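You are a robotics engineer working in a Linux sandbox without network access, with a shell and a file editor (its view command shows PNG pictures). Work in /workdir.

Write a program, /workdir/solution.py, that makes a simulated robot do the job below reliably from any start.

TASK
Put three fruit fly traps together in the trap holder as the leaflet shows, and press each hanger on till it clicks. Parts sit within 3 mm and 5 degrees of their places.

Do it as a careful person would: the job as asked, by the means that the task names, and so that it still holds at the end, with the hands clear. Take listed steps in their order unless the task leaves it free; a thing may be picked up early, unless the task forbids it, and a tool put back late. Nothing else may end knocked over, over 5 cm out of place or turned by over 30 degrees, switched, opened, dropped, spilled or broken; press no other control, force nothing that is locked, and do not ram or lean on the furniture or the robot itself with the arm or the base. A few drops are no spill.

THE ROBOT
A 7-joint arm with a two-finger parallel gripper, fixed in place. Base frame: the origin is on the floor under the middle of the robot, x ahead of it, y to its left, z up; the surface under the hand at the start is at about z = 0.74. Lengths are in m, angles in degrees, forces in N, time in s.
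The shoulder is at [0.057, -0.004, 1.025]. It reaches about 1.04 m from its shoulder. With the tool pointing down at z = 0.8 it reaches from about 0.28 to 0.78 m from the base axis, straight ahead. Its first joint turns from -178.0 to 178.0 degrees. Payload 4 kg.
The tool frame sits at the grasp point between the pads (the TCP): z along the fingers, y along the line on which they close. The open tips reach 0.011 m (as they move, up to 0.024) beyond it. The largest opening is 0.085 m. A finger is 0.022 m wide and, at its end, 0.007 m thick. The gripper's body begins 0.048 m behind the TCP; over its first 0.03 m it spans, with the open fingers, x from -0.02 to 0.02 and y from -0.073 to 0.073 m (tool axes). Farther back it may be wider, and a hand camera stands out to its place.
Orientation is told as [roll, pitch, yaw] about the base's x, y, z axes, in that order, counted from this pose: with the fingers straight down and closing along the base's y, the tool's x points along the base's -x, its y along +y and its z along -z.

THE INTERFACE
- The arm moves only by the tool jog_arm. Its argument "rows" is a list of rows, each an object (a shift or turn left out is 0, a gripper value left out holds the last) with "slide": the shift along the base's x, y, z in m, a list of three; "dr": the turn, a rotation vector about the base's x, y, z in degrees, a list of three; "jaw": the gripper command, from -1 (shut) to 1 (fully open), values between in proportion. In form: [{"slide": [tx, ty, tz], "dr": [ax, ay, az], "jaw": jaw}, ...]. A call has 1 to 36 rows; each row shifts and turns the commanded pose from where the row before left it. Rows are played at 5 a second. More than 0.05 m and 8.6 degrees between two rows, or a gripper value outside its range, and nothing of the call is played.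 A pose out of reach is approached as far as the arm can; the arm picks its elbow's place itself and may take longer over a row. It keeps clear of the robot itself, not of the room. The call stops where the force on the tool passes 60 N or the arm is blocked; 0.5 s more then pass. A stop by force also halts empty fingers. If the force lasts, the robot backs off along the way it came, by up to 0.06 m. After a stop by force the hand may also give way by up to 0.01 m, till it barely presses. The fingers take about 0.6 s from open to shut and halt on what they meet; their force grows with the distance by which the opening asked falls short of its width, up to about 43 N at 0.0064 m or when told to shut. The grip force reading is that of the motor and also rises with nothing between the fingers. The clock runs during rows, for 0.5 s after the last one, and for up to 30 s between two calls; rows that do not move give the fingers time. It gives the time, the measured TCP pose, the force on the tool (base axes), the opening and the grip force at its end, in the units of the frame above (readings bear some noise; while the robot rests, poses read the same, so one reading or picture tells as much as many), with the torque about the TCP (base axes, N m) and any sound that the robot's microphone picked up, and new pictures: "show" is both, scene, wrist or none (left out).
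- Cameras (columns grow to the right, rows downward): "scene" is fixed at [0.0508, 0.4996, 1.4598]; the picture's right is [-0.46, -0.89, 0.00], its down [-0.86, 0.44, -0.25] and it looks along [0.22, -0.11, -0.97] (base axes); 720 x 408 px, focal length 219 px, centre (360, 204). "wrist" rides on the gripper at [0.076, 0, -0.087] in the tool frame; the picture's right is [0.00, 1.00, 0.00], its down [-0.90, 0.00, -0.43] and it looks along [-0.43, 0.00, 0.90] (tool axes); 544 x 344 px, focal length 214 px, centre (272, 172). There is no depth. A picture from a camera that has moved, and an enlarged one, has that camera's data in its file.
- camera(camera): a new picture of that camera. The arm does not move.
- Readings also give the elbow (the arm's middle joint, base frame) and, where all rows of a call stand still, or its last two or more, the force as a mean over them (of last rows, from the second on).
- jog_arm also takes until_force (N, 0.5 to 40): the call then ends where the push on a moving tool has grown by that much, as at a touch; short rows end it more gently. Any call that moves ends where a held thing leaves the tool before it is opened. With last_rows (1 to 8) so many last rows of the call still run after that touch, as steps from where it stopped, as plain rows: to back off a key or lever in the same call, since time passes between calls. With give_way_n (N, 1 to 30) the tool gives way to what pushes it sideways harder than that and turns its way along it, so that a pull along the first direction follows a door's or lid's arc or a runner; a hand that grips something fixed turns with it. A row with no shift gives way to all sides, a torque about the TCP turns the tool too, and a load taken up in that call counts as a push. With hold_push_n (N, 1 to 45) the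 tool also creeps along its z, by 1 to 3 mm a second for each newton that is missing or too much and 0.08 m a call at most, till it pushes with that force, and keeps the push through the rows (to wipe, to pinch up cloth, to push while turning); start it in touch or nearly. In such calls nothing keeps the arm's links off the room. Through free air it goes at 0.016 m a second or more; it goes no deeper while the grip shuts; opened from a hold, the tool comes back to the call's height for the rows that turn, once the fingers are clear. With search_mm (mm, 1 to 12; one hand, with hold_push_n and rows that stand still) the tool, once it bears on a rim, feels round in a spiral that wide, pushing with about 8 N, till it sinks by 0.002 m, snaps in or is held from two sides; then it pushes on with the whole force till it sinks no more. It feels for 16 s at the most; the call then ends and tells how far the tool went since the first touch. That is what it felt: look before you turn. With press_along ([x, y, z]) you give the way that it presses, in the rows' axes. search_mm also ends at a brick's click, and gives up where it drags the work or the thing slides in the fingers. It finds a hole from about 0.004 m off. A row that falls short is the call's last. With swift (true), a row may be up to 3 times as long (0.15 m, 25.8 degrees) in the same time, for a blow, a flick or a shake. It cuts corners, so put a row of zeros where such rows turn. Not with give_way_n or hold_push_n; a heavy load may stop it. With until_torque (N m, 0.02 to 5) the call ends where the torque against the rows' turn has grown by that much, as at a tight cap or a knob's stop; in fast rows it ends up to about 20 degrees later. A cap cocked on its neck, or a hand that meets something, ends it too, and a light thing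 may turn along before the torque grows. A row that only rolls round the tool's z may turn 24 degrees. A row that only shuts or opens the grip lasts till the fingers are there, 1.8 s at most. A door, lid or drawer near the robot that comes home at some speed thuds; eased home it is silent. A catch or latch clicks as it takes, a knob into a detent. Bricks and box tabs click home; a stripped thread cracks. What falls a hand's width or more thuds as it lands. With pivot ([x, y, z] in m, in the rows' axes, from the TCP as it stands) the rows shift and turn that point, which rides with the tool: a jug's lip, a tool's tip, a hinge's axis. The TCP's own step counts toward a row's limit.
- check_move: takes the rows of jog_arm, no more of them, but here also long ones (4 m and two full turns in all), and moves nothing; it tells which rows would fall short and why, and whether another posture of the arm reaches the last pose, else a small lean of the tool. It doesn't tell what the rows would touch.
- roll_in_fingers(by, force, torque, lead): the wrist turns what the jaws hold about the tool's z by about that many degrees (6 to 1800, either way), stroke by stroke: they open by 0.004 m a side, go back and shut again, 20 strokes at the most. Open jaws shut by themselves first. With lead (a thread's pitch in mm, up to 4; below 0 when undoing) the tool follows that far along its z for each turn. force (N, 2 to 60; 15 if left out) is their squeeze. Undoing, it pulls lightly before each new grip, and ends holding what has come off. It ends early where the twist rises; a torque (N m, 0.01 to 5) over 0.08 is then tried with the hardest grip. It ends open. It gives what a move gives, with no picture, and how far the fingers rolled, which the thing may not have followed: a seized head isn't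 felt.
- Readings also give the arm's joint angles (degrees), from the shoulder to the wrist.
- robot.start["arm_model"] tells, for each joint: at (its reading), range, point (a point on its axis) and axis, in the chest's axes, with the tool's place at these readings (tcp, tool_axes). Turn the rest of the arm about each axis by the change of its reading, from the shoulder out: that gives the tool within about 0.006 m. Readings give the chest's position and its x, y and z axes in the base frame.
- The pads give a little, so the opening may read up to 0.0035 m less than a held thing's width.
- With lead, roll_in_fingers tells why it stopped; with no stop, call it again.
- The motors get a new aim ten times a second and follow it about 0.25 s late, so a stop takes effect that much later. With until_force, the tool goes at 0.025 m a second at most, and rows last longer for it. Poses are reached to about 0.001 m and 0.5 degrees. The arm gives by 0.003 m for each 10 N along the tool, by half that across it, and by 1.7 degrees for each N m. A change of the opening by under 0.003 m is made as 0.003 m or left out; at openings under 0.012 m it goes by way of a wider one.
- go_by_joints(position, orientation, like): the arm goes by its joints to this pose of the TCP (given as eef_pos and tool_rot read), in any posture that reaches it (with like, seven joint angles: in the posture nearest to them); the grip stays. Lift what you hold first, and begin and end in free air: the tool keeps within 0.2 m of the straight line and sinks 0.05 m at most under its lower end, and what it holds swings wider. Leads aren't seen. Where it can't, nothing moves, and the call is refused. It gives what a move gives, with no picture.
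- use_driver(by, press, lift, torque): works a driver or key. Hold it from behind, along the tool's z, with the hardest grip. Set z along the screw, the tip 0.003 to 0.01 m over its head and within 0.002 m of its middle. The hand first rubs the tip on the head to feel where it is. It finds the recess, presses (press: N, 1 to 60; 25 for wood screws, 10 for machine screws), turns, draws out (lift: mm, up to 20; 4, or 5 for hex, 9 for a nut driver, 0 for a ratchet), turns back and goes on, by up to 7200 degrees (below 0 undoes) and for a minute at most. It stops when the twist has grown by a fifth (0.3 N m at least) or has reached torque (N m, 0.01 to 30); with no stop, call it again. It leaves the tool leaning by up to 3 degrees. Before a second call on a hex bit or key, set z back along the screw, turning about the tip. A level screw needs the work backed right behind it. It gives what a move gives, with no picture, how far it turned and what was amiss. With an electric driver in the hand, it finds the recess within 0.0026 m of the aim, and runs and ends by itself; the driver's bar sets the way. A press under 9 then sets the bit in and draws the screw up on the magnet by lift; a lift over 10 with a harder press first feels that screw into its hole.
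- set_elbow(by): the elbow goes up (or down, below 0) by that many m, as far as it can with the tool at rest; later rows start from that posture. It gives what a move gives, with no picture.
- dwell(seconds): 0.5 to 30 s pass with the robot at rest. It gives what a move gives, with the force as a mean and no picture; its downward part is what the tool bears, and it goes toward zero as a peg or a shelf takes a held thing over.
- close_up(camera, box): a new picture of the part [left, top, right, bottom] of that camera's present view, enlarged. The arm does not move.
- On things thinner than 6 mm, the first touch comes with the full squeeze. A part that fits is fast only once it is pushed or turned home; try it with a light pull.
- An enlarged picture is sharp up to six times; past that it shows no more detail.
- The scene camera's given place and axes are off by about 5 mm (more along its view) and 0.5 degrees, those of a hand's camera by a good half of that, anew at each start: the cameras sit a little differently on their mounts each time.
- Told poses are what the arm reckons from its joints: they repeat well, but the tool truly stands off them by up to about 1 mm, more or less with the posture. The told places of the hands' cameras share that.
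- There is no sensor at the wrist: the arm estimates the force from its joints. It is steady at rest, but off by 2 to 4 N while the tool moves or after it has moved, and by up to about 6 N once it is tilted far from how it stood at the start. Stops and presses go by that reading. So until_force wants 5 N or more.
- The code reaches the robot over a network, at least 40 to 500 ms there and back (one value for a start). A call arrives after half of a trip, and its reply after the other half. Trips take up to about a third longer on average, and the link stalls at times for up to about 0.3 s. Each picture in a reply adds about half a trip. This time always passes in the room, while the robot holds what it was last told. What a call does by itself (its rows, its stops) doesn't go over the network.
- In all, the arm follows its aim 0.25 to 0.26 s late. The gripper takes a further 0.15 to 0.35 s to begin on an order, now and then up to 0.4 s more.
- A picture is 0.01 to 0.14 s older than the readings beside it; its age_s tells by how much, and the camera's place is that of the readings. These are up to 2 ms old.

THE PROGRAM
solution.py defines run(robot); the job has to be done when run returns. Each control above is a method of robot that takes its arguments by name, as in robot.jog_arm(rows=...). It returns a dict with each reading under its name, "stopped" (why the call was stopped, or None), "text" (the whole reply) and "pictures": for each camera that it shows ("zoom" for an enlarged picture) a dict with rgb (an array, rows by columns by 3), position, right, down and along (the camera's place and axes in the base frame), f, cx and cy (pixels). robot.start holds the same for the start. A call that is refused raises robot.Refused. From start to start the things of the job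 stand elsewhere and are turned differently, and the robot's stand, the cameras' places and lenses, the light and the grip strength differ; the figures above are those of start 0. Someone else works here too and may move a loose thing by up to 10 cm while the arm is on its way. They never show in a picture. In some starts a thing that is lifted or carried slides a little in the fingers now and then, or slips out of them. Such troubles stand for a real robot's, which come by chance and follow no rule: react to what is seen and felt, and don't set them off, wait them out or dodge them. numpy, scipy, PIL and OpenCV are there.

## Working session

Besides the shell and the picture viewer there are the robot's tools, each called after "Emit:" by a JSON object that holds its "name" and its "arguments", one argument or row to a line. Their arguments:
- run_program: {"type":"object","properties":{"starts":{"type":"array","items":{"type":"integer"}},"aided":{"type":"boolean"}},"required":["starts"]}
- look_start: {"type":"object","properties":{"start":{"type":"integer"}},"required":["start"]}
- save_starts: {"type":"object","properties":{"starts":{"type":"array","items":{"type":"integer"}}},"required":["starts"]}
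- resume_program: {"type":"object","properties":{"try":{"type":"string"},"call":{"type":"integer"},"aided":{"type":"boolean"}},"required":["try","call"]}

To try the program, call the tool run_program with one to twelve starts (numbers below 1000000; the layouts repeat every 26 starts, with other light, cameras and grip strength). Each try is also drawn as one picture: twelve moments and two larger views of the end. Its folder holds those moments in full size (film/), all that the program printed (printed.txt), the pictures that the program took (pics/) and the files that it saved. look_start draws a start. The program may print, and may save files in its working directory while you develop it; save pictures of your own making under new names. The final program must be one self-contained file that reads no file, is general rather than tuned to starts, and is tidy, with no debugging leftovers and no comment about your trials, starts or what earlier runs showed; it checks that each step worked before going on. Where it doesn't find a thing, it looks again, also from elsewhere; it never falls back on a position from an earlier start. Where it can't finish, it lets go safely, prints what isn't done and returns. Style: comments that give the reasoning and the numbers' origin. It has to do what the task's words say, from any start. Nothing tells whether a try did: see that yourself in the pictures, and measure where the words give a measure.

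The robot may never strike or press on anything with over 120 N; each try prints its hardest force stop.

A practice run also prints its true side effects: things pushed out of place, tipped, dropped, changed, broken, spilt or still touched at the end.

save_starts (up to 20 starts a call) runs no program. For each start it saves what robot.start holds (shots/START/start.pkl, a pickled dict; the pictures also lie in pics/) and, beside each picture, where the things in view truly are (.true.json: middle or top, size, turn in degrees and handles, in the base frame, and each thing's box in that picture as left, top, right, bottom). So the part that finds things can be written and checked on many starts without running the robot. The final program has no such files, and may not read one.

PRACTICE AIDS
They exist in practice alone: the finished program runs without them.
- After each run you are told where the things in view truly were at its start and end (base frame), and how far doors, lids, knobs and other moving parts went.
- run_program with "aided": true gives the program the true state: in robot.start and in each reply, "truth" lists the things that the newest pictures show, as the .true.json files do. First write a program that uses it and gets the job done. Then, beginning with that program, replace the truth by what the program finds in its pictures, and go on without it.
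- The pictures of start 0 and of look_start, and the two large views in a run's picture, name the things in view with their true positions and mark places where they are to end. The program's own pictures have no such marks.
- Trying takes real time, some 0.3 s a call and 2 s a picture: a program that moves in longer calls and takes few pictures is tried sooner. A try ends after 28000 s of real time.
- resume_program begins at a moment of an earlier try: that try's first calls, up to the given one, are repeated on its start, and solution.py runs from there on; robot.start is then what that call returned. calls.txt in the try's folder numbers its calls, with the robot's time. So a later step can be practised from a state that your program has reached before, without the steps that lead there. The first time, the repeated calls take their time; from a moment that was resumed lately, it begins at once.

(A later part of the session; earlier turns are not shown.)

```bash
cd /workdir && cat src/f_plan.py
```

```text
# ---------------------------------------------------------------- room to move

PLAYS = 14 * MM, 7 * MM         # the jaws open this much wider than a part: as a rule, and in a tight place
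ALL_ROUND = tuple(range(0, 360, 15))
BACK = 0.06                     # the hand waits this far behind a grip: its tips are then 3 cm from the part
MARGIN = 0.015                  # room kept on the way, for parts that were placed from afar


@dataclass(eq=False)
class Thing:
    shape: Shape
    frame: Frame

    @property
    def middle(self):
        return self.frame.out(self.shape.middle)

    @property
    def points(self):
        return self.frame.out(self.shape.surface)

    @property
    def upright(self):
        return self.frame.tilt < 10

    @property
    def resting(self):
        """Whether it lies on the bare table, rather than on or against something."""
        return any(abs(tilt - self.frame.tilt) < 4 and abs(TABLE + height - self.frame.origin[2]) < 3 * MM
                   for tilt, height in self.shape.rests)

    @property
    def level(self):
        """Its frame with y level, whatever its turn about its own axis."""
        return Frame(self.frame.origin, turn('z', bearing(self.frame.axis)) @ turn('y', self.frame.tilt))


@dataclass(frozen=True)
class Hold:
    """How the hand holds a part.

    The part's axis crosses the pads at the angle pitch (0: the fingers point along it
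    from its top).  The axis's point at height above the foot lies inset behind the
    tips and offset from the pads' middle line.  With a twist of 90 about the fingers,
    the jaws close on the part's two ends instead; with another twist they catch it
    askew by its rims, which will do to get it out of a tight place.
    """
    shape: Shape
    band: int
    pitch: float
    height: float
    inset: float = 0.0
    offset: float = 0.0
    twist: float = 0.0
    play: float = PLAYS[0]

    @property
    def askew(self):
        return self.twist % 90 != 0

    def axes(self):
        return turn('y', -self.pitch) @ turn('z', self.twist) * [1, -1, -1]

    def width(self):
        if not self.askew:
            return self.shape.height if self.twist else self.shape.bands[self.band, 0]
        across, closing, _ = ((self.shape.surface - self.height * UP) @ self.axes).T
        return 2 * np.abs(closing[np.abs(across + self.offset) < 13 * MM]).max()

    @property
    def opening(self):
        return min(self.width + self.play, FULL_OPENING)

    def spanned_by(self, opening):
        """Whether shut jaws are on the part.

        The pads give by up to 3.5 mm and the dome's thin wall by some 6 more, and a part askew may turn square.
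        """
        least = min(self.shape.height, self.shape.bands[0, 0]) if self.askew else self.width
        return least - max(4 * MM, 0.15 * least) < opening < self.width + 2 * MM

    def on_part(self):
        return Frame(self.height * UP - self.axes @ [self.offset, 0, tip_reach(self.width) - self.inset], self.axes)

    def hand(self, frame, spin):
        """The hand's frame on a part that has this frame, turned about the part's axis by spin."""
        return frame.spun(spin) @ self.on_part

    def clears(self, frame, points):
        """Whether the hand, shut or opened, stays 2 mm from points that lie round the part's axis."""
        hand = self.hand(frame, 0)
        return all(hand_room(points, hand, opening) > 1.9 * MM for opening in (self.width, self.opening))

    @property
    def contact(self):
        """The length over which each pad (22 mm wide) lies on the part."""
        if self.twist:
            return self.inset
        along = np.arange(*self.shape.bands[self.band, 1:], 0.5 * MM) - self.height
        across = self.offset + along * math.sin(math.radians(self.pitch))
        depth = self.inset + along * math.cos(math.radians(self.pitch))
        return 0.5 * MM * np.sum((np.abs(across) < 10.5 * MM) & (depth > 0) & (depth < 30 * MM))

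    def cost(self):
        """A long, deep contact and ample play are safest; a hand square to the part needs the least room."""
        short = 1 - min(self.contact, 22 * MM) / (22 * MM)
        shallow = (0.9 - self.inset / (10 * MM)) ** 2 if 60 < abs(self.pitch) < 120 else 0.0
        makeshift = self.band + self.askew * (0.5 + abs(wrap(self.twist, 90)) / 60)
        return short + shallow + makeshift + abs(wrap(self.pitch, 90)) / 40 + 0.4 * (self.play < PLAYS[0])


def square_holds(shape, band):
    """The holds across a band of a part that are firm and keep the hand off the rest of it."""
    width, low, high = shape.bands[band]
    heights = np.arange(max(low, high - 23 * MM) + 0.5 * MM, high - 2 * MM, (1 + 3 * band) * MM)
    hold = functools.partial(Hold, shape, band)
    every = [hold(0, height) for height in heights]
    for sign in (1, -1):
        # A hand that leans on an upright part has it near the pads' lower corner.
        every += [hold(sign * pitch, height, 0, -sign * 6 * MM) for pitch in (10, 20, 30) for height in heights]
        every += [hold(sign * pitch, height, 1.5 * MM) for pitch in (40, 50, 130, 140) for height in heights]
        every += [hold(sign * pitch, height, inset * MM)
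                  for pitch, inset in ((90, 9), (90, 5), (90, 2), (70, 4), (110, 4)) for height in heights[::2]]
    every += [replace(hold, play=PLAYS[1]) for hold in every if width + PLAYS[1] < FULL_OPENING]
    beyond = np.hypot(*shape.surface[:, :2].T) - width / 2
    rest = shape.surface[(beyond > MM) | (beyond < -8 * MM)]
    return [hold for hold in every if hold.contact > 6.7 * MM and hold.clears(ORIGIN, rest)]


def twisted_holds(shape):
    """The holds on a short part that lies on its side: by its ends, or askew."""
    ways = [(90, shape.height / 2), (68, shape.height / 2), (22, shape.middle[2]), (45, shape.middle[2])]
    return [Hold(shape, 0, 90, height, inset * MM, offset * MM, flip + sign * twist, play)
            for twist, height in ways for sign in (1, -1) for flip in ((0,) if twist == 90 else (0, 180))
            for inset, offset in ((9, 0), (5, 0), (4, 6), (4, -6)) for play in PLAYS]


@functools.lru_cache(maxsize=None)
def holds(shape):
    """All holds on a part, best first."""
    every = twisted_holds(shape) if shape.height + PLAYS[0] < FULL_OPENING else []
    for band in range(len(shape.bands)):
        every += square_holds(shape, band)
    return sorted(every, key=lambda hold: hold.cost)


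@dataclass(frozen=True, eq=False)
class Site:
    """A part's frame at which the hand is to take or leave it.

    spins: the turns of the hand about the part's axis that will do;
    trap:  the parts round the same axis, whose place is so well known that the hand may come close;
    cost:  what speaks against this place.
    """
    frame: Frame
    spins: tuple = ALL_ROUND
    trap: tuple = ()
    cost: float = 0.0


@dataclass(frozen=True)
class Plan:
    cost: float
    hold: Hold
    source: Site
    take: Pose
    target: Site
    leave: Pose


def hand_room(cloud, hand, opening):
    """The least distance of the hand from the points, up to 3 cm; behind the palm 5 mm count for nothing."""
    local = hand.into(cloud)
    local = local[(np.abs(local - [0.02, 0, -0.16]) < [0.11, 0.11, 0.23]).all(axis=1), None]
    if not len(local):
        return 0.03
    boxes = hand_boxes(opening)
    gaps = np.linalg.norm(np.maximum(np.maximum(boxes[:, 0] - local, local - boxes[:, 1]), 0), axis=2).min(axis=0)
    gaps[BOXES_IN_VIEW:] -= 5 * MM
    return min(0.03, gaps.min())


def hand_height(hand, opening):
    """How far the hand stays above the table; behind the palm 8 mm count for nothing."""
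    lowest = (hand_boxes(opening) * hand.axes[2]).min(axis=1).sum(axis=1) + hand.origin[2] - TABLE
    lowest[BOXES_IN_VIEW:] -= 8 * MM
    return lowest.min()


class Scene:
    """What stands where, and how the hand can get at it."""

    def __init__(self, arm, holder, leaflet, outline):
        self.arm, self.holder, self.leaflet, self.outline = arm, holder, leaflet, outline
        self.loose = []
        self.traps = [[] for _ in range(3)]         # the parts put in so far, ring by ring
        self.shunned = []                           # poses at which the hand met something or fell short
        u, v = np.meshgrid(np.linspace(-BOARD[0], BOARD[0], 45), np.linspace(-BOARD[1], BOARD[1], 13))
        fixed = [holder.out(np.c_[u.flat, v.flat, 0 * u.ravel() + BOARD[2]])]
        fixed += [ring.out(RING.surface) for ring in ring_frames(holder)]
        if leaflet is not None:
            # The sheet is placed to about 1 cm, so it is taken as that much nearer and larger.
            u, z = np.meshgrid(np.linspace(-1, 1, 31) * (LEAFLET_HALF_WIDTH + 0.01),
                               np.linspace(0, LEAFLET_HEIGHT + 0.01, 20))
            fixed.append(leaflet.out(np.c_[u.flat, z.ravel() * np.tan(np.radians(LEAFLET_LEAN)) - 0.01, z.flat]))
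        self.fixed = np.concatenate(fixed)

    def things(self):
        return self.loose + sum(self.traps, [])

    def missing(self):
        """The kinds of which fewer than three are accounted for."""
        return [shape for shape in ORDER if sum(thing.shape is shape for thing in self.things()) < 3]

    def due(self, ring):
        """The kind of part that a trap needs next; None once it has all."""
        return (ORDER + (None,))[len(self.traps[ring])]

    def seat(self, shape, ring):
        """The frame that a part is to have in a trap; a hanger's eye then lies along the holder."""
        trap = self.traps[ring]
        foot = trap[0].frame.origin if trap else ring_frames(self.holder)[ring].origin
        return Frame(at_height(foot, TABLE + BOARD[2] + SEAT[shape]), self.holder.axes)

    def count_in(self, thing, ring):
        """Counts a part to a trap if it is the one due there and stands in its seat, to within a bowl's play."""
        seat = self.seat(thing.shape, ring)
        if thing.shape is not self.due(ring) or not thing.upright or \
                np.abs(thing.frame.origin - seat.origin).max() > 4.5 * MM:
            return False
        axes = turn('z', bearing(thing.frame.axes[:, 0]))
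        self.traps[ring].append(Thing(thing.shape, Frame(at_height(thing.frame.origin, seat.origin[2]), axes)))
        return True

    def side(self, point):
        """1 for a point behind the holder, -1 for one in front of it or beyond its ends."""
        along, back, _ = self.holder.into(point)
        return 1 if back > BOARD[1] and abs(along) < BOARD[0] + 0.08 else -1

    def over_stem(self, point):
        return any(apart(point, trap[0].frame.origin) < 12 * MM for trap in self.traps if trap)

    def blocks(self, thing, ring):
        """Whether a loose part reaches over a trap's place."""
        offsets = ring_frames(self.holder)[ring].into(thing.points)
        return np.hypot(offsets[:, 0], offsets[:, 1]).min() < BOWL.radius

    def cloud(self, without=(), built=()):
        """Points on everything; built: shapes that are taken as already in all three traps."""
        things = [thing for thing in self.things() if thing not in without]
        things += [Thing(shape, self.seat(shape, ring)) for shape in built for ring in range(3)]
        return np.concatenate([self.fixed] + [thing.points for thing in things])

    def future(self, thing, gone=()):
        """Points on everything else as it will stand during this part's own step, less the parts that are gone."""
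        step = ORDER.index(thing.shape)
        used = [other for other in self.loose if other.shape in ORDER[:step]]
        return self.cloud([thing, *used, *gone], ORDER[:step + 1])

    def on_table(self, points):
        """Where a loose part's middle can be."""
        allowed = inside(self.outline, points) > 0.015
        if self.leaflet is not None:
            local = self.leaflet.into(points)
            allowed &= (np.abs(local[..., 0]) > LEAFLET_HALF_WIDTH + 0.02) | (local[..., 1] < -0.003)
        return allowed

    def vacant(self, points, shape):
        """Where the middle of a further part of this shape can be."""
        local = np.abs(self.holder.into(points))
        allowed = self.on_table(points) & ((local[..., 0] > BOARD[0]) | (local[..., 1] > BOARD[1]))
        for thing in self.loose:
            gaps = np.linalg.norm((points - thing.middle)[..., :2], axis=-1)
            allowed &= gaps > 0.8 * (thing.shape.radius + shape.radius)
        return allowed

    def possible(self, thing):
        """Whether a part can be there: over the table, and with nothing else in the core of its body."""
        core = 0.7 * min(thing.shape.radius, thing.shape.middle[2])
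        others = np.concatenate([other.points for other in self.loose] + [self.fixed])
        return (self.on_table(thing.middle) and thing.points[:, 2].min() > TABLE - 4 * MM
                and np.linalg.norm(others - thing.middle, axis=1).min() > core
                and all(np.linalg.norm(other.middle - thing.middle) > 2 * core
                        for other in self.things() if other.shape is thing.shape))

    def brink(self, points):
        """From 1 at the table's edge to 0 at 17 cm from it, which is about as far as a dropped part rolls."""
        return np.clip(1 - inside(self.outline, points) / 0.17, 0, 1)

    def spot(self, frame):
        """The site for a part that is to be put on the table."""
        return Site(frame, cost=2.5 * self.brink(frame.origin))

    def free_spots(self, thing, count=8):
        """Places on the table within easy reach, with room round them also once the traps stand."""
        grid = plan_grid(self.holder, TABLE, 0.02)
        room = cKDTree(self.cloud([thing], ORDER)[:, :2]).query(grid[..., :2])[0]
        radius = np.linalg.norm((grid - self.arm.shoulder)[..., :2], axis=2)
        way = np.linalg.norm(grid - thing.middle, axis=2)
        merit = 0.1 + np.minimum(room, 0.11) - 0.04 * way - 0.05 * self.brink(grid)
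        merit *= (self.on_table(grid) & (inside(self.outline, grid) > 0.04 + thing.shape.radius)
                  & (radius > 0.36) & (radius < 0.64) & (room > thing.shape.radius + 0.025))
        return peaks(merit, grid, 0.07, 0, count)

    def approaches(self, hold, site):
        """(cost, spin) for each spin that the arm can reach, cheapest first."""
        arm, options = self.arm, []
        for spin in site.spins:
            hand = hold.hand(site.frame, spin)
            slant, pose = 180 - hand.tilt, Pose.of(hand)
            if slant > 75 or arm.strain(pose) > 0.9:
                continue
            strain = max(map(arm.strain, (pose, pose.shifted(BACK * UP), pose.backed(BACK))))
            swing = arm.swing(pose)
            effort = abs(swing - arm.swing(arm.aim)) / 1200 + (swing / 350) ** 2 + abs(pose.roll) / 60
            effort += max(0.0, slant - 52) / 12     # a hand that lies flat sweeps over much of the table
            effort += 2 * sum(apart(pose.tcp, other.tcp) < 0.02 and abs(wrap(pose.heading - other.heading)) < 25
                              for other in self.shunned)
            if strain < 0.9:
                options.append((1.5 * strain ** 2 + effort + site.cost, spin))
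        return sorted(options)

    def access(self, hold, site, options, cloud, limit):
        """(cost, pose) of the best of the options with room for the hand; no pose if none costs under limit."""
        best = limit, None
        if site.trap and not hold.clears(site.frame, np.concatenate([thing.points for thing in site.trap])):
            return best
        for cost, spin in options:
            if cost >= best[0]:
                break
            hand = hold.hand(site.frame, spin)
            if hand_height(hand, hold.width) < 1.9 * MM or hand_height(hand, hold.opening) < MM:
                continue
            room = hand_room(cloud, hand, hold.opening)
            if room > 2.5 * MM:     # also on the way in, and on the way up
                room = min(room, *(hand_room(cloud, hand.shifted(by), hold.opening)
                                   for by in (-0.03 * hand.axis, 0.03 * UP)))
                cost += 1.5 * max(0.0, 1 - room / 0.018) ** 2
                if room > 2.5 * MM and cost < best[0]:
                    best = cost, Pose.of(hand)
        return best

    def ease(self, thing, cloud):
        """The cost of the best way to pick a part up at all."""
        site = Site(thing.level)
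        plan = self.plan(thing.shape, site, [site], cloud)
        return 0.5 * (plan.cost + plan.hold.cost) if plan else np.inf

    def plan(self, shape, source, targets, cloud, limit=np.inf):
        """The cheapest way to bring a part from a source to one of the targets; None if none costs under limit.

        cloud holds everything but the part and the sites' traps, each of which is in the way at the other sites.
        """
        best, known, near, sites = None, {}, {}, [source] + targets
        built = {thing for site in sites for thing in site.trap}
        for site in sites:
            points = np.concatenate([cloud] + [thing.points for thing in built - set(site.trap)])
            near[site] = points[np.linalg.norm(points - site.frame.origin, axis=1) < 0.42]
        for hold in holds(shape):
            if hold.cost >= limit:
                break
            kind = hold.band, hold.pitch, hold.twist        # the reach hardly depends on the rest of the hold
            if kind not in known:
                known[kind] = {site: self.approaches(hold, site) for site in near}
            options = known[kind]
            least = min((options[site][0][0] for site in targets if options[site]), default=np.inf)
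            if least == np.inf:
                continue
            first, take = self.access(hold, source, options[source], near[source], limit - hold.cost - least)
            for site in targets if take else ():
                second, leave = self.access(hold, site, options[site], near[site], limit - hold.cost - first)
                if leave:
                    limit = hold.cost + first + second
                    best = Plan(limit, hold, source, take, site, leave)
        return best

    def route(self, goal, opening, held=None):
        """Waypoints to the goal: to a height, across and to the goal's height, as low as leaves room.

        held is a Thing in the hand's axes.  It is kept over the table and carried low, where a fall
        does least harm.  The arm may also draw in, since far out it can't rise much, or step aside.
        """
        arm, cloud, start = self.arm, self.cloud(), self.arm.aim

        def room(pose):
            hand = pose.frame
            gaps = [hand_room(cloud, hand, opening), hand_height(hand, opening)]
            if held:
                part = Thing(held.shape, hand @ held.frame)
                gaps += [held.shape.distance(part.frame.into(cloud)).min(), part.points[:, 2].min() - TABLE]
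            return min(gaps)

        def from_edge(pose):
            return min(0.05, inside(self.outline, pose.tcp)) if held else 0.05

        def raised(pose, z, limit, aside):
            return arm.polar(min(arm.radius(pose.tcp), limit), arm.azimuth(pose.tcp) + aside, z, arm.swing(pose),
                             pose.lean, pose.roll)

        def margin(pose, leg):
            """Close to either end there need be no more room than at that end."""
            away = [0.0 if leg == own else 0.2 * np.linalg.norm(pose.tcp - end.tcp)
                    for own, end in ((0, start), (2, goal))]
            return min(MARGIN, *(at_ends + away))

        at_ends = np.array([room(start), room(goal)]) - 2 * MM
        most = max(1.0, arm.strain(start), arm.strain(goal)) + 0.01
        edge = min(from_edge(start), from_edge(goal)) - 0.01
        low, high = sorted((start.tcp[2], goal.tcp[2]))
        heights = np.arange(low if held else high, max(1.16, high + 0.01), 0.02)
        heights = heights if held else np.r_[heights, np.arange(high - 0.03, low, -0.03)]
        asides = [(0, 0), (5, 0), (-5, 0), (0, 5), (0, -5), (12, 0), (-12, 0)]
        for (first, last), z, limit in itertools.product(asides, heights, (1.0, 0.76, 0.7, 0.62, 0.54, 0.47, 0.4)):
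            way = [raised(start, z, limit, first), raised(goal, z, limit, last), goal]
            poses = [(pose, leg) for leg, ends in enumerate(zip([start] + way, way)) for pose in arm.path(*ends, 0.02)]
            if all(arm.strain(pose) < most and from_edge(pose) > edge for pose, _ in poses) and \
                    all(room(pose) > margin(pose, leg) for pose, leg in poses):
                return way
        return None
```

```bash
cd /workdir && cat src/g_eyes.py src/b_shapes.py
```

```text
# ---------------------------------------------------------------- looking round

class Eyes:
    """Takes the wrist camera round and keeps the scene up to date."""
    HIGH, LOW = 1.06, 0.98      # TCP heights for wide and for close looks; the traps reach 0.905
    # Quality of a fit.  Bare places get under 0.25, so FOUND will do where a part is expected.
    FOUND = 0.36
    # A part that leans on something gets up to about these if it is taken as resting on the table.
    SURE = {BOWL: 0.52, CAGE: 0.7, PLUG: 0.7, DOME: 0.44, HANGER: 0.6}
    # From afar the edges are less sharp, and shadows can pass for a dome or a hanger.
    SURE_AFAR = {BOWL: 0.5, CAGE: 0.5, PLUG: 0.5, DOME: 0.45, HANGER: 0.64}
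    # The share of a part's edges that shows it to be in its seat.
    SEATED = {BOWL: 0.38, CAGE: 0.65, PLUG: 0.65, DOME: 0.47, HANGER: 0.7}

    def __init__(self, robot, arm):
        self.robot, self.arm = robot, arm
        self.focal = robot.start['pictures']['wrist']['f']
        self.mount = np.zeros(6)
        self.scene = self.tint = None
        self.last_seen = {}     # for each kind of part, where one was last lost from the hand or from sight
        self.in_vain = collections.Counter()    # for each kind, the searches that ended with one still missing

    def look(self, point=None, half=None):
        """A wrist picture: the whole view, or enlarged to half a height of half round a point."""
        if point is None:
            picture = self.robot.camera(camera='wrist')['pictures']['wrist']
        else:
            local = (self.arm.pose.frame @ CAMERA).into(point)
            extent = np.clip(self.focal * half / local[2] / WRIST_SIZE[1], 1 / 12, 1 / 2) * WRIST_SIZE
            middle = np.clip(WRIST_SIZE / 2 + self.focal * local[:2] / local[2], extent, WRIST_SIZE - extent)
            box = np.round(np.r_[middle - extent, middle + extent]).astype(int).tolist()
            picture = self.robot.close_up(camera='wrist', box=box)['pictures']['zoom']
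        return View(picture, self.arm.opening, self.mount)

    def close_look(self, shape, place):
        return self.look(place, 0.035 + shape.height / 2.4)

    def way_to(self, goal, held):
        """Waypoints through free air; before the scene is known, all poses are above the parts."""
        way = self.scene.route(goal, self.arm.opening, held) if self.scene else [goal]
        if way is None:
            raise Mishap('no free way was found')
        return way

    def travel(self, goal, held=None):
        """Goes to a pose by a free way.  A flipped wrist is set right, but with a part in the hand only if need be."""
        arm = self.arm
        for _ in range(2):
            way = self.way_to(goal, held)
            if (arm.flipped and not held) or not arm.can_follow(way):
                self.unwind(held)
                way = self.way_to(goal, held)
            arm.move(*way, step=0.03 if held else Arm.ROW_STEP)
            if held or not arm.flipped:
                break
        arm.raise_elbow()

    def unwind(self, held):
        """Changes to the usual posture, high over the table's near side: the hand may swing by 0.2 m in that."""
        arm, aim = self.arm, self.arm.aim
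        perch = functools.partial(arm.polar, 0.42, np.clip(arm.azimuth(aim.tcp), -70, 70), 1.08)
        for turn_by, lean in itertools.product((0, 45, -45), (0, aim.lean)):
            with contextlib.suppress(Mishap):
                way = self.way_to(perch(np.clip(arm.swing(aim) + turn_by, -150, 150), lean), held)
                if arm.can_follow(way):
                    break
        else:
            return
        arm.move(*way, step=0.03)
        for swing, lean in itertools.product((arm.swing(arm.aim), 0, 45, -45), (0, 30)):
            if arm.take_usual_posture(perch(swing, lean)):
                break

    def look_from(self, pose, point=None, half=None):
        """A picture from a pose, or from as near to it as the arm got."""
        with contextlib.suppress(Mishap):
            self.travel(pose)
        return self.look(point, half)

    def inspect(self, shape, place, swing=None):
        """A close look at a place, with the camera 5 cm from straight above it."""
        arm = self.arm
        swing = math.copysign(80, arm.swing(arm.aim)) if swing is None else swing
        for radius in (0.64, 0.58, 0.52, 0.46):
            pose = arm.polar(np.clip(arm.radius(place), 0.34, radius), arm.azimuth(place), self.LOW, swing)
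            pose = pose.shifted(-0.03 * level(pose.heading))
            if hand_room(self.scene.fixed, pose.frame, arm.opening) > 0.025:
                break
        with contextlib.suppress(Mishap):
            self.travel(pose)
        return self.close_look(shape, place)

    def circle(self, shape, place):
        """Close looks at a place from above it and from 12 cm to its sides and its front."""
        arm = self.arm
        radius, views = np.clip(arm.radius(place), 0.4, 0.6), []
        for nearer, aside, swing in ((0, -0.05, -90), (0.15, 0, 0), (0.05, 0, 0), (0, 0.05, 90)):
            azimuth = arm.azimuth(place) + math.degrees(aside / radius)
            pose = arm.polar(max(radius - nearer, 0.33), azimuth, self.LOW, swing)
            if nearer > 0.1:
                pose = replace(pose, lean=25)       # or the place would lie beyond the picture's top
            views.append(self.look_from(pose, at_height(place, TABLE + 0.045), 0.055 + shape.height / 2.4))
        return views

    def sweep(self, azimuths, radius=0.52):
        """Wide views from high above, begun at the nearer end."""
        arm, azimuths = self.arm, np.clip(azimuths, -97, 97)    # farther round stands the robot's own mast
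        if abs(azimuths[-1] - arm.azimuth(arm.aim.tcp)) < abs(azimuths[0] - arm.azimuth(arm.aim.tcp)):
            azimuths = azimuths[::-1]
        swing = math.copysign(90, arm.swing(arm.aim))
        return [self.look_from(arm.polar(radius, azimuth, self.HIGH, swing)) for azimuth in azimuths]

    def sweep_table(self, holder, shift=0, radius=0.52):
        """Six views 22 degrees apart cover the table, 0.6 m to either side of the holder."""
        return self.sweep(self.arm.azimuth(holder.origin) + shift + np.arange(-55, 56, 22), radius)

    def holder_guesses(self):
        """Where the start's pictures show the holder, and then a sweep round the robot."""
        pictures = self.robot.start['pictures']
        yield find_holder(View(pictures['scene']))
        yield find_holder(View(pictures['wrist'], self.arm.opening))
        for azimuth in (0, 35, 70, -35, -70):
            yield find_holder(self.sweep([azimuth])[0])

    def explore(self):
        """Finds the holder, the camera's mount, the table, the leaflet and the parts."""
        arm = self.arm
        for guess in self.holder_guesses():
            if guess is None:
                continue
            wide, close = self.sweep_table(guess), []
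            side = math.copysign(1, arm.swing(arm.aim))
            for along, swing, z in ((-0.1, 120, 0.93), (0.1, 40, 0.98), (-0.1, -40, 0.98), (0.1, -120, 0.93)):
                over = guess.out([along, 0, 0])
                pose = arm.polar(min(arm.radius(over), 0.62), arm.azimuth(over), z, side * swing)
                close.append(self.look_from(pose, guess.out([0.62 * along, 0, 0.02]), 0.09))
            mount, holder, found = calibrate(close, guess)
            if found > 0.6:
                break
        else:
            raise Failure('the holder was not found')
        self.mount = mount
        for view in wide:
            view.remount(mount)
        self.tint = table_tint(wide, holder)
        self.scene = Scene(arm, holder, find_leaflet(wide, self.tint, holder), find_table(wide, self.tint, holder))
        self.take_stock(wide, untouched=True)
        if self.scene.missing():
            self.survey()

    def survey(self):
        """Looks the table over anew; while a part is missing, also from other places."""
        for shift, radius in ((0, 0.52), (11, 0.42), (-8, 0.62)):
            views = self.sweep_table(self.scene.holder, shift, radius)
            self.take_stock(views)
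            for shape in self.sought():
                self.hunt(shape, views)
            if not self.sought():
                break
        self.in_vain.update(self.sought())

    def sought(self):
        """The missing kinds that have not been given up after two searches."""
        return [shape for shape in self.scene.missing() if self.in_vain[shape] < 2]

    def colours(self, views, shape):
        """For each view, what looks like this kind of part and is none of those that are known."""
        colours = [evidence(view, shape, self.tint) for view in views]
        for (view, colour), thing in itertools.product(zip(views, colours), self.scene.things()):
            if thing.shape is shape:
                colour[cv2.dilate(view.silhouette(shape, thing.frame).astype(np.uint8), np.ones((3, 3))) > 0] = 0
        return colours

    def take_stock(self, views, untouched=False):
        """Lists the parts that rest on the table, tall ones first.

        A part that may have fallen can lie anyhow, so each one in a new place gets a close look.
        """
        scene = self.scene
        before, scene.loose = scene.loose, []
        doubtful = []
        for shape in (BOWL, DOME, CAGE, PLUG, HANGER):
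            unsure = []
            colours = [evidence(view, shape, self.tint) for view in views]
            for place in likely_places(views, colours, shape, scene.holder, lambda at: scene.vacant(at, shape)):
                if shape not in scene.missing():
                    break
                view = max(views, key=lambda v: v.shows(place + 0.02 * np.r_[np.eye(3), -np.eye(3)]).mean()
                           + 0.3 * abs(unit(place - v.camera.origin)[2]))
                known = [old for old in before if old.shape is shape and apart(old.middle, place) < 0.015]
                # Parts are laid out upright, and hangers on their side.
                tilt = known[0].frame.tilt if known else 90 if shape is HANGER else 0
                thing, quality = self.identify(view, shape, place, tilt)
                unmoved = known and known[0].resting and apart(known[0].middle, thing.middle) < 4 * MM
                if (unmoved and quality > self.FOUND) or (untouched and quality > self.SURE_AFAR[shape]):
                    self.enlist(thing)
                else:
                    unsure.append((quality, place))
            doubtful += [(shape, place) for _, place in sorted(unsure, key=lambda pair: -pair[0])[:5]]
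        for shape, place in doubtful:
            if shape in scene.missing() and scene.vacant(place, shape):
                thing, quality = self.identify(self.inspect(shape, place), shape, place, 0, any_way=True)
                if quality > self.SURE[shape]:
                    self.enlist(thing)

    def hunt(self, shape, views):
        """Looks for a part that has fallen into its seat, or lies on or against something."""
        scene = self.scene
        for ring in range(3):
            if scene.due(ring) is shape and shape in scene.missing():
                self.admit(self.inspect(shape, scene.seat(shape, ring).out(shape.middle)), shape, ring)
        places = likely_places(views, self.colours(views, shape), shape, scene.holder, scene.on_table)[:3]
        if shape in self.last_seen:
            places.insert(0 if shape.clear else 1, self.last_seen[shape])
        for place in places:
            if shape in scene.missing():
                close = self.circle(shape, place)
                fits = [fit for fit in locate(close, self.colours(close, shape), shape, place)
                        if fit[1] > self.FOUND and scene.possible(Thing(shape, fit[0]))]
                if fits:
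                    thing = Thing(shape, best_of(fits)[0])
                    if not any(scene.count_in(thing, ring) for ring in range(3)):
                        scene.loose.append(thing)

    def enlist(self, thing):
        if self.scene.possible(thing):
            self.scene.loose.append(thing)

    def identify(self, view, shape, place, tilt, any_way=False):
        """Fits a part that rests near a place at about this tilt, or in any way; returns it and the quality."""
        colour = evidence(view, shape, self.tint)
        rests = sorted(shape.rests, key=lambda rest: abs(rest[0] - tilt))[:None if any_way else 1]
        frame, quality = best_of([recognise(view, colour, shape, place, rest) for rest in rests])
        return Thing(shape, frame), quality

    def confirm(self, thing):
        """Measures a loose part anew from where the hand is; false if it is no longer there."""
        shape = thing.shape
        view = self.close_look(shape, thing.middle)
        colour = evidence(view, shape, self.tint)
        if thing.resting:
            seen, quality = self.identify(view, shape, thing.middle, thing.frame.tilt, any_way=True)
            frame, as_before = settle(view, colour, shape, thing.frame)
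            # Some views leave it open which way a part lies; then what is known of it stands.
            frame, quality = (seen.frame, quality) if quality > as_before + 0.04 else (frame, as_before)
        else:
            fit = refine([view], shape, thing.frame, np.eye(3), (1.5, 1.5, 0.5, 1, 1, 1))
            frame, quality = judge([view], [colour], shape, *fit)
        as_expected = apart(frame.out(shape.middle), thing.middle) < 4 * MM and abs(frame.tilt - thing.frame.tilt) < 5
        thing.frame = frame
        return quality > (self.FOUND - 0.06 if as_expected else self.SURE[shape])

    def measure_stem(self, bowl):
        """Places a bowl in its ring anew by its stem's top, since threading may nudge it; false if that is not seen."""
        view = self.look(bowl.frame.out((BOWL.height - 0.01) * UP), 0.03)
        nudged = search([view], STEM, [bowl.frame], lattice(FLAT, 4 * MM, 0.5 * MM), MM)[0]
        stayed, moved = (refine([view], STEM, frame, np.eye(3), (1.5, 1.5, 0.3, 0, 0, 0))
                         for frame in (bowl.frame, nudged))
        stem, found = moved if moved[1] > stayed[1] + 0.15 else stayed
        if found > 0.45:
            bowl.frame = Frame(at_height(stem.origin, bowl.frame.origin[2]), bowl.frame.axes)
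        return found > 0.45

    def measure_eye(self, frame):
        """A hanger's frame, turned about its axis till its eye fits a much enlarged picture."""
        view = self.look(frame.out(EYE.middle), 0.018)
        frames = [frame.spun(spin) for spin in range(-24, 25, 2)]
        best = search([view], EYE, frames, lattice(frame.axes.T, 1.25 * MM, 0.4 * MM), 0.4 * MM)[0]
        best, _ = refine([view], EYE, best, best.axes, (0.5, 0.5, 0.5, 0, 0, 4), (0.6, 0.5, 0.4))
        return Frame(frame.origin, best.axes)

    def admit(self, view, shape, ring):
        """Counts a part to a trap if the view shows it in its seat there."""
        seat = self.scene.seat(shape, ring)
        # A bowl has 4 mm of play in its ring and the others 1 mm on the stem, where they may have stuck higher up.
        frames = [seat.spun(spin) for spin in spins(shape, 15)]
        frame = search([view], shape, frames, lattice(FLAT, (4 if shape is BOWL else 3) * MM, 0.5 * MM), MM)[0]
        freedom = (2, 2, 0.5) if shape is BOWL else (1, 1, 1.5)
        frame, found = refine([view], shape, frame, np.eye(3), freedom + (0, 0, 8 if shape is HANGER else 0))
        _, quality = judge([view], [evidence(view, shape, self.tint)], shape, frame, found)
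        if found < self.SEATED[shape] or quality < self.FOUND:
            return False
        return self.scene.count_in(Thing(shape, self.measure_eye(frame) if shape is HANGER else frame), ring)

# ---------------------------------------------------------------- the parts

class Shape:
    """A turned part.  Its own frame has the origin in the middle of its foot, z up.

    profile: (radius, height) corners in mm, round the section, outside first;
    hidden:  corners that show no edge worth fitting;
    bulk:    (radius, from, to) cylinders in mm that enclose it, for clearances;
    bands:   (width, from, to) in mm of the straight stretches by which it can be gripped, the best first;
    tilts:   the tilts of its axis at which it can rest on a table;
    clear:   its far edges show through it.
    """
    GRID = 5000                 # cells a metre of the section's bitmap

    def __init__(self, name, profile, bulk, bands=(), tilts=(), hidden=(), clear=False):
        self.name, self.hidden, self.clear = name, hidden, clear
        self.profile, self.bulk, self.bands = (np.array(table, float) * MM for table in (profile, bulk, bands))
        self.radius, self.height = self.bulk[:, 0].max(), self.bulk[:, 2].max()
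        radii, lows, highs = self.bulk.T
        self.middle = np.average((lows + highs) / 2, weights=radii ** 2 * (highs - lows)) * UP
        # For each way to rest, the tilt and the height of the foot's middle above the table.
        self.rests = [(tilt, (self.profile @ level(tilt - 90)[:2]).max()) for tilt in tilts]
        size = (self.profile.max(axis=0) * self.GRID).astype(int) + 4
        section = np.zeros(size[::-1], np.uint8)
        corners = np.round((self.profile * self.GRID + [0, 1]) * 16).astype(np.int32)
        cv2.fillPoly(section, [corners], 1, shift=4)
        self.section = cv2.erode(section, np.ones((3, 3), np.uint8)) > 0

    def surface(self):
        """Points on it, so close together that no finger fits between them."""
        rings = [point for a, b in zip(self.profile, self.profile[1:])
                 for point in np.linspace(a, b, int(np.linalg.norm(b - a) / (11 * MM)) + 1, endpoint=False)]
        return np.concatenate([self.circle(r, z, 8 * MM)[0] for r, z in rings + [self.profile[-1]] if r > 0])

    @staticmethod
    def circle(radius, height, spacing):
        a = np.linspace(0, 2 * np.pi, max(12, int(2 * np.pi * radius / spacing)), endpoint=False)
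        cos, sin = np.cos(a), np.sin(a)
        return np.c_[radius * cos, radius * sin, height + 0 * a], np.c_[-sin, cos, 0 * a]

    def contours(self, eye, spacing):
        """(points, tangents) of the corner circles and of the walls' outlines."""
        lines = [self.circle(r, z, spacing) for i, (r, z) in enumerate(self.profile)
                 if r > 0 and i not in self.hidden]
        for (r0, z0), (r1, z1) in zip(self.profile, self.profile[1:]):
            if r0 == 0 or z1 - z0 < 3 * MM:
                continue
            grazing = (r0 + (eye[2] - z0) * (r1 - r0) / (z1 - z0)) / max(np.hypot(*eye[:2]), 1e-6)
            if abs(grazing) >= 1:
                continue
            count = int((z1 - z0) / spacing) + 1
            for side in (-1, 1):
                outward = level(bearing(eye) + side * np.degrees(np.arccos(grazing)))
                run = outward * (r1 - r0) + UP * (z1 - z0)
                points = outward * r0 + UP * z0 + (np.arange(count)[:, None] + 0.5) / count * run
                lines.append((points, np.tile(unit(run), (count, 1))))
        return lines

    def edges(self, eye, spacing=1.5 * MM):
        """Points and tangents of the edges that can be seen from eye (own frame)."""
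        points, tangents = (np.concatenate(column) for column in zip(*self.contours(eye, spacing)))
        if self.clear:
            return points, tangents
        steps = np.r_[np.arange(0.8, 10, 0.7), np.arange(10, 2.2 * self.radius / MM, 1.5)] * MM
        rays = points[:, None] + steps[None, :, None] * unit(eye - points)[:, None]
        rows = np.clip(np.round(rays[..., 2] * self.GRID + 1).astype(int), 0, self.section.shape[0] - 1)
        columns = np.minimum(np.round(np.hypot(rays[..., 0], rays[..., 1]) * self.GRID).astype(int),
                             self.section.shape[1] - 1)
        seen = ~self.section[rows, columns].any(axis=1)
        return points[seen], tangents[seen]

    def convex_pieces(self):
        """Point sets whose convex hulls together make up the part's silhouette."""
        top = int(np.argmax(self.profile[:, 1]))
        rings = [self.circle(r, z, 5 * MM)[0] for r, z in self.profile[:top + 1]]
        return [np.r_[a, b] for a, b in zip(rings, rings[1:])]

    def distance(self, points):
        """Distance of points (own frame) from the enclosing cylinders."""
        across, along = np.hypot(points[..., 0], points[..., 1]), points[..., 2]
        return np.min([np.hypot(np.maximum(across - r, 0), np.maximum(np.maximum(low - along, along - high), 0))
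                       for r, low, high in self.bulk], axis=0)


class HangerShape(Shape):
    """The hanger's cap with its eye, a wire ring in the part's xz plane."""
    EYE_HEIGHT, EYE_RADIUS, WIRE = 26 * MM, 7 * MM, 2.2 * MM

    def __init__(self, *arguments, middle, **options):
        super().__init__(*arguments, **options)
        self.middle = middle * MM * UP      # given in mm, since the eye fills little of its bulk

    def surface(self):
        """With the eye turned any way."""
        eye = [self.circle(r * MM, z * MM, 8 * MM)[0] for r, z in ((9, 26), (6, 33), (2, 35))]
        return np.concatenate([super().surface] + eye)

    def wire(self, spacing):
        ring, along = self.circle(self.EYE_RADIUS, 0, spacing)
        return ring[:, [0, 2, 1]] + self.EYE_HEIGHT * UP, along[:, [0, 2, 1]]

    def contours(self, eye, spacing):
        middle, along = self.wire(spacing)
        across = unit(np.cross(along, eye - middle))
        points = np.r_[middle + self.WIRE * across, middle - self.WIRE * across]
        # Seen nearly edge on, one half of the ring hides the other's outline.
        sight = unit(eye - points)
        gaps = np.linalg.norm(np.cross(self.wire(0.5 * MM)[0][None] - points[:, None], sight[:, None]), axis=2)
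        free = gaps.min(axis=1) > 0.9 * self.WIRE
        return super().contours(eye, spacing) + [(points[free], np.r_[along, along][free])]

    def convex_pieces(self):
        middle, _ = self.wire(3 * MM)
        ball = unit(np.array([v for v in itertools.product((-1, 0, 1), repeat=3) if any(v)])) * self.WIRE
        return super().convex_pieces() + [np.r_[a + ball, b + ball] for a, b in zip(middle, np.roll(middle, 1, 0))]


# Profiles measured in enlarged wrist pictures, to about 0.3 mm.
BOWL = Shape('bowl', [(0, 0), (29.3, 0), (30, 11), (39, 36), (45.5, 36), (45.5, 48), (43.7, 48), (41.7, 46),
                      (41.7, 39), (36.5, 39), (27, 4), (15, 4), (9, 46), (5, 46), (5, 127), (3.5, 129), (0, 129)],
             bulk=[(33, 0, 20), (45.5, 20, 48), (5, 48, 129)], bands=[(10, 95, 127)], tilts=(0, 66.5),
             hidden=(2, 3, 6))
CAGE = Shape('cage', [(5.7, 0), (21, 0), (21, 23), (19, 23), (17.7, 21.7), (17.7, 4), (5.7, 4)],
             bulk=[(21, 0, 23)], bands=[(42, 0, 23)], tilts=(0, 90, 180))
PLUG = Shape('plug', [(6.1, 0), (15, 0), (16.5, 1.5), (16.5, 30.5), (15, 32), (7.8, 32), (6.1, 30.5)],
             bulk=[(16.5, 0, 32)], bands=[(33, 1, 31)], tilts=(0, 90))
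DOME = Shape('dome', [(41, 0), (41, 42.5), (33, 54), (12.5, 61.5), (12.5, 79), (5.8, 79)],
             bulk=[(41, 0, 46), (35, 46, 54), (25, 54, 61), (12.5, 61, 79)], bands=[(25, 62, 79), (82, 8, 34)],
             tilts=(0, 90, 127, 180), hidden=(2,), clear=True)
HANGER = HangerShape('hanger', [(5.5, 0), (11.5, 0), (11.5, 16), (9.2, 18), (0, 18), (0, 12), (5.5, 12)],
                     bulk=[(11.5, 0, 18), (9, 18, 35)], bands=[(23, 0, 16)], tilts=(0, 90, 113), middle=10.5)
# The eye alone, in the hanger's frame; the cap's top only serves to hide its foot.
EYE = HangerShape('eye', [(0, 15.5), (11.5, 15.5), (9.2, 18), (0, 18)], bulk=[(9, 18, 35)], hidden=(1, 2), middle=26)
# A ring of the holder, with heights above the table; only its flat top is fitted.
RING = Shape('ring', [(39, 21), (39, 23), (33.9, 23)], bulk=[(39, 0, 23)], hidden=(0,), clear=True)
# The top 30 mm of a bowl's stem, in the bowl's frame.
STEM = Shape('stem', [(5, 99), (5, 127), (3.5, 129), (0, 129), (0, 99)], bulk=[(5, 99, 129)], hidden=(0,))
RING_PITCH = 0.125
BOARD = np.array([0.175, 0.048, 0.012])     # half length, half width, thickness
# The leaflet is an A3 sheet on a stand, leaning back.
LEAFLET_HALF_WIDTH, LEAFLET_HEIGHT, LEAFLET_LEAN = 0.21, 0.265, 25.0

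ORDER = (BOWL, CAGE, PLUG, DOME, HANGER)    # the leaflet's steps 2 to 6
# Height of each part's foot above the bowl's foot in the finished trap: the cage
# sits on the cone, the plug on the cage's floor, the dome on the bowl's ledge
# and the hanger on the dome's neck.
SEAT = {BOWL: 0.0, CAGE: 46 * MM, PLUG: 50 * MM, DOME: 39 * MM, HANGER: 118 * MM}
# The stem's top meets the palm, or the cage's rim the tips, unless these two are gripped by their
# top 8 mm only.  So they are gripped deeper and left to slide down the stem by this much at most.
SLIDE = {CAGE: 5 * MM, PLUG: 5 * MM}
# A hanger is stood up from this high, so that the corners of the slanting pads can cover most of its short cap.
STAND_GAP = {HANGER: 4 * MM}


# ---------------------------------------------------------------- the hand

FULL_OPENING = 0.085
BOXES_IN_VIEW = 11              # the fingers' boxes and the palm come before the camera


def tip_reach(opening):
    """How far the tips stand beyond the TCP: they swing on 57 mm links (11 mm open, 24 mm shut)."""
    return np.sqrt(0.0572 ** 2 - (opening / 2 - 0.0055) ** 2) - 0.0326


@functools.lru_cache(maxsize=64)
def hand_boxes(opening):
    """The hand as (low, high) boxes in the tool frame, from its data and a side view."""
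    tip, pad = tip_reach(opening), opening / 2
    finger = [((-0.011, pad, tip - 0.008), (0.011, pad + 0.008, tip)),
              ((-0.011, pad, tip - 0.038), (0.011, pad + 0.014, tip - 0.008)),
              ((-0.016, pad, tip - 0.046), (0.016, pad + 0.018, tip - 0.038)),
              ((-0.020, max(pad - 0.005, 0.004), tip - 0.070), (0.020, pad + 0.036, tip - 0.046)),
              ((-0.020, 0.0, -0.105), (0.020, 0.071, tip - 0.070))]
    mirrored = [((a[0], -b[1], a[2]), (b[0], -a[1], b[2])) for a, b in finger]
    body = [((-0.020, -0.030, -0.105), (0.020, 0.030, -0.048)),     # palm
            ((-0.038, -0.038, -0.20), (0.038, 0.038, -0.105)),      # the gripper's motor
            ((-0.050, -0.050, -0.36), (0.050, 0.050, -0.20)),       # wrist
            ((0.062, -0.014, -0.120), (0.097, 0.014, -0.086)),      # camera
            ((-0.055, -0.018, -0.124), (-0.03, 0.018, -0.086)),     # block opposite the camera
            ((0.03, -0.048, -0.172), (0.078, 0.048, -0.138))]       # sensor bar behind the camera
    return np.array(finger + mirrored + body)
```

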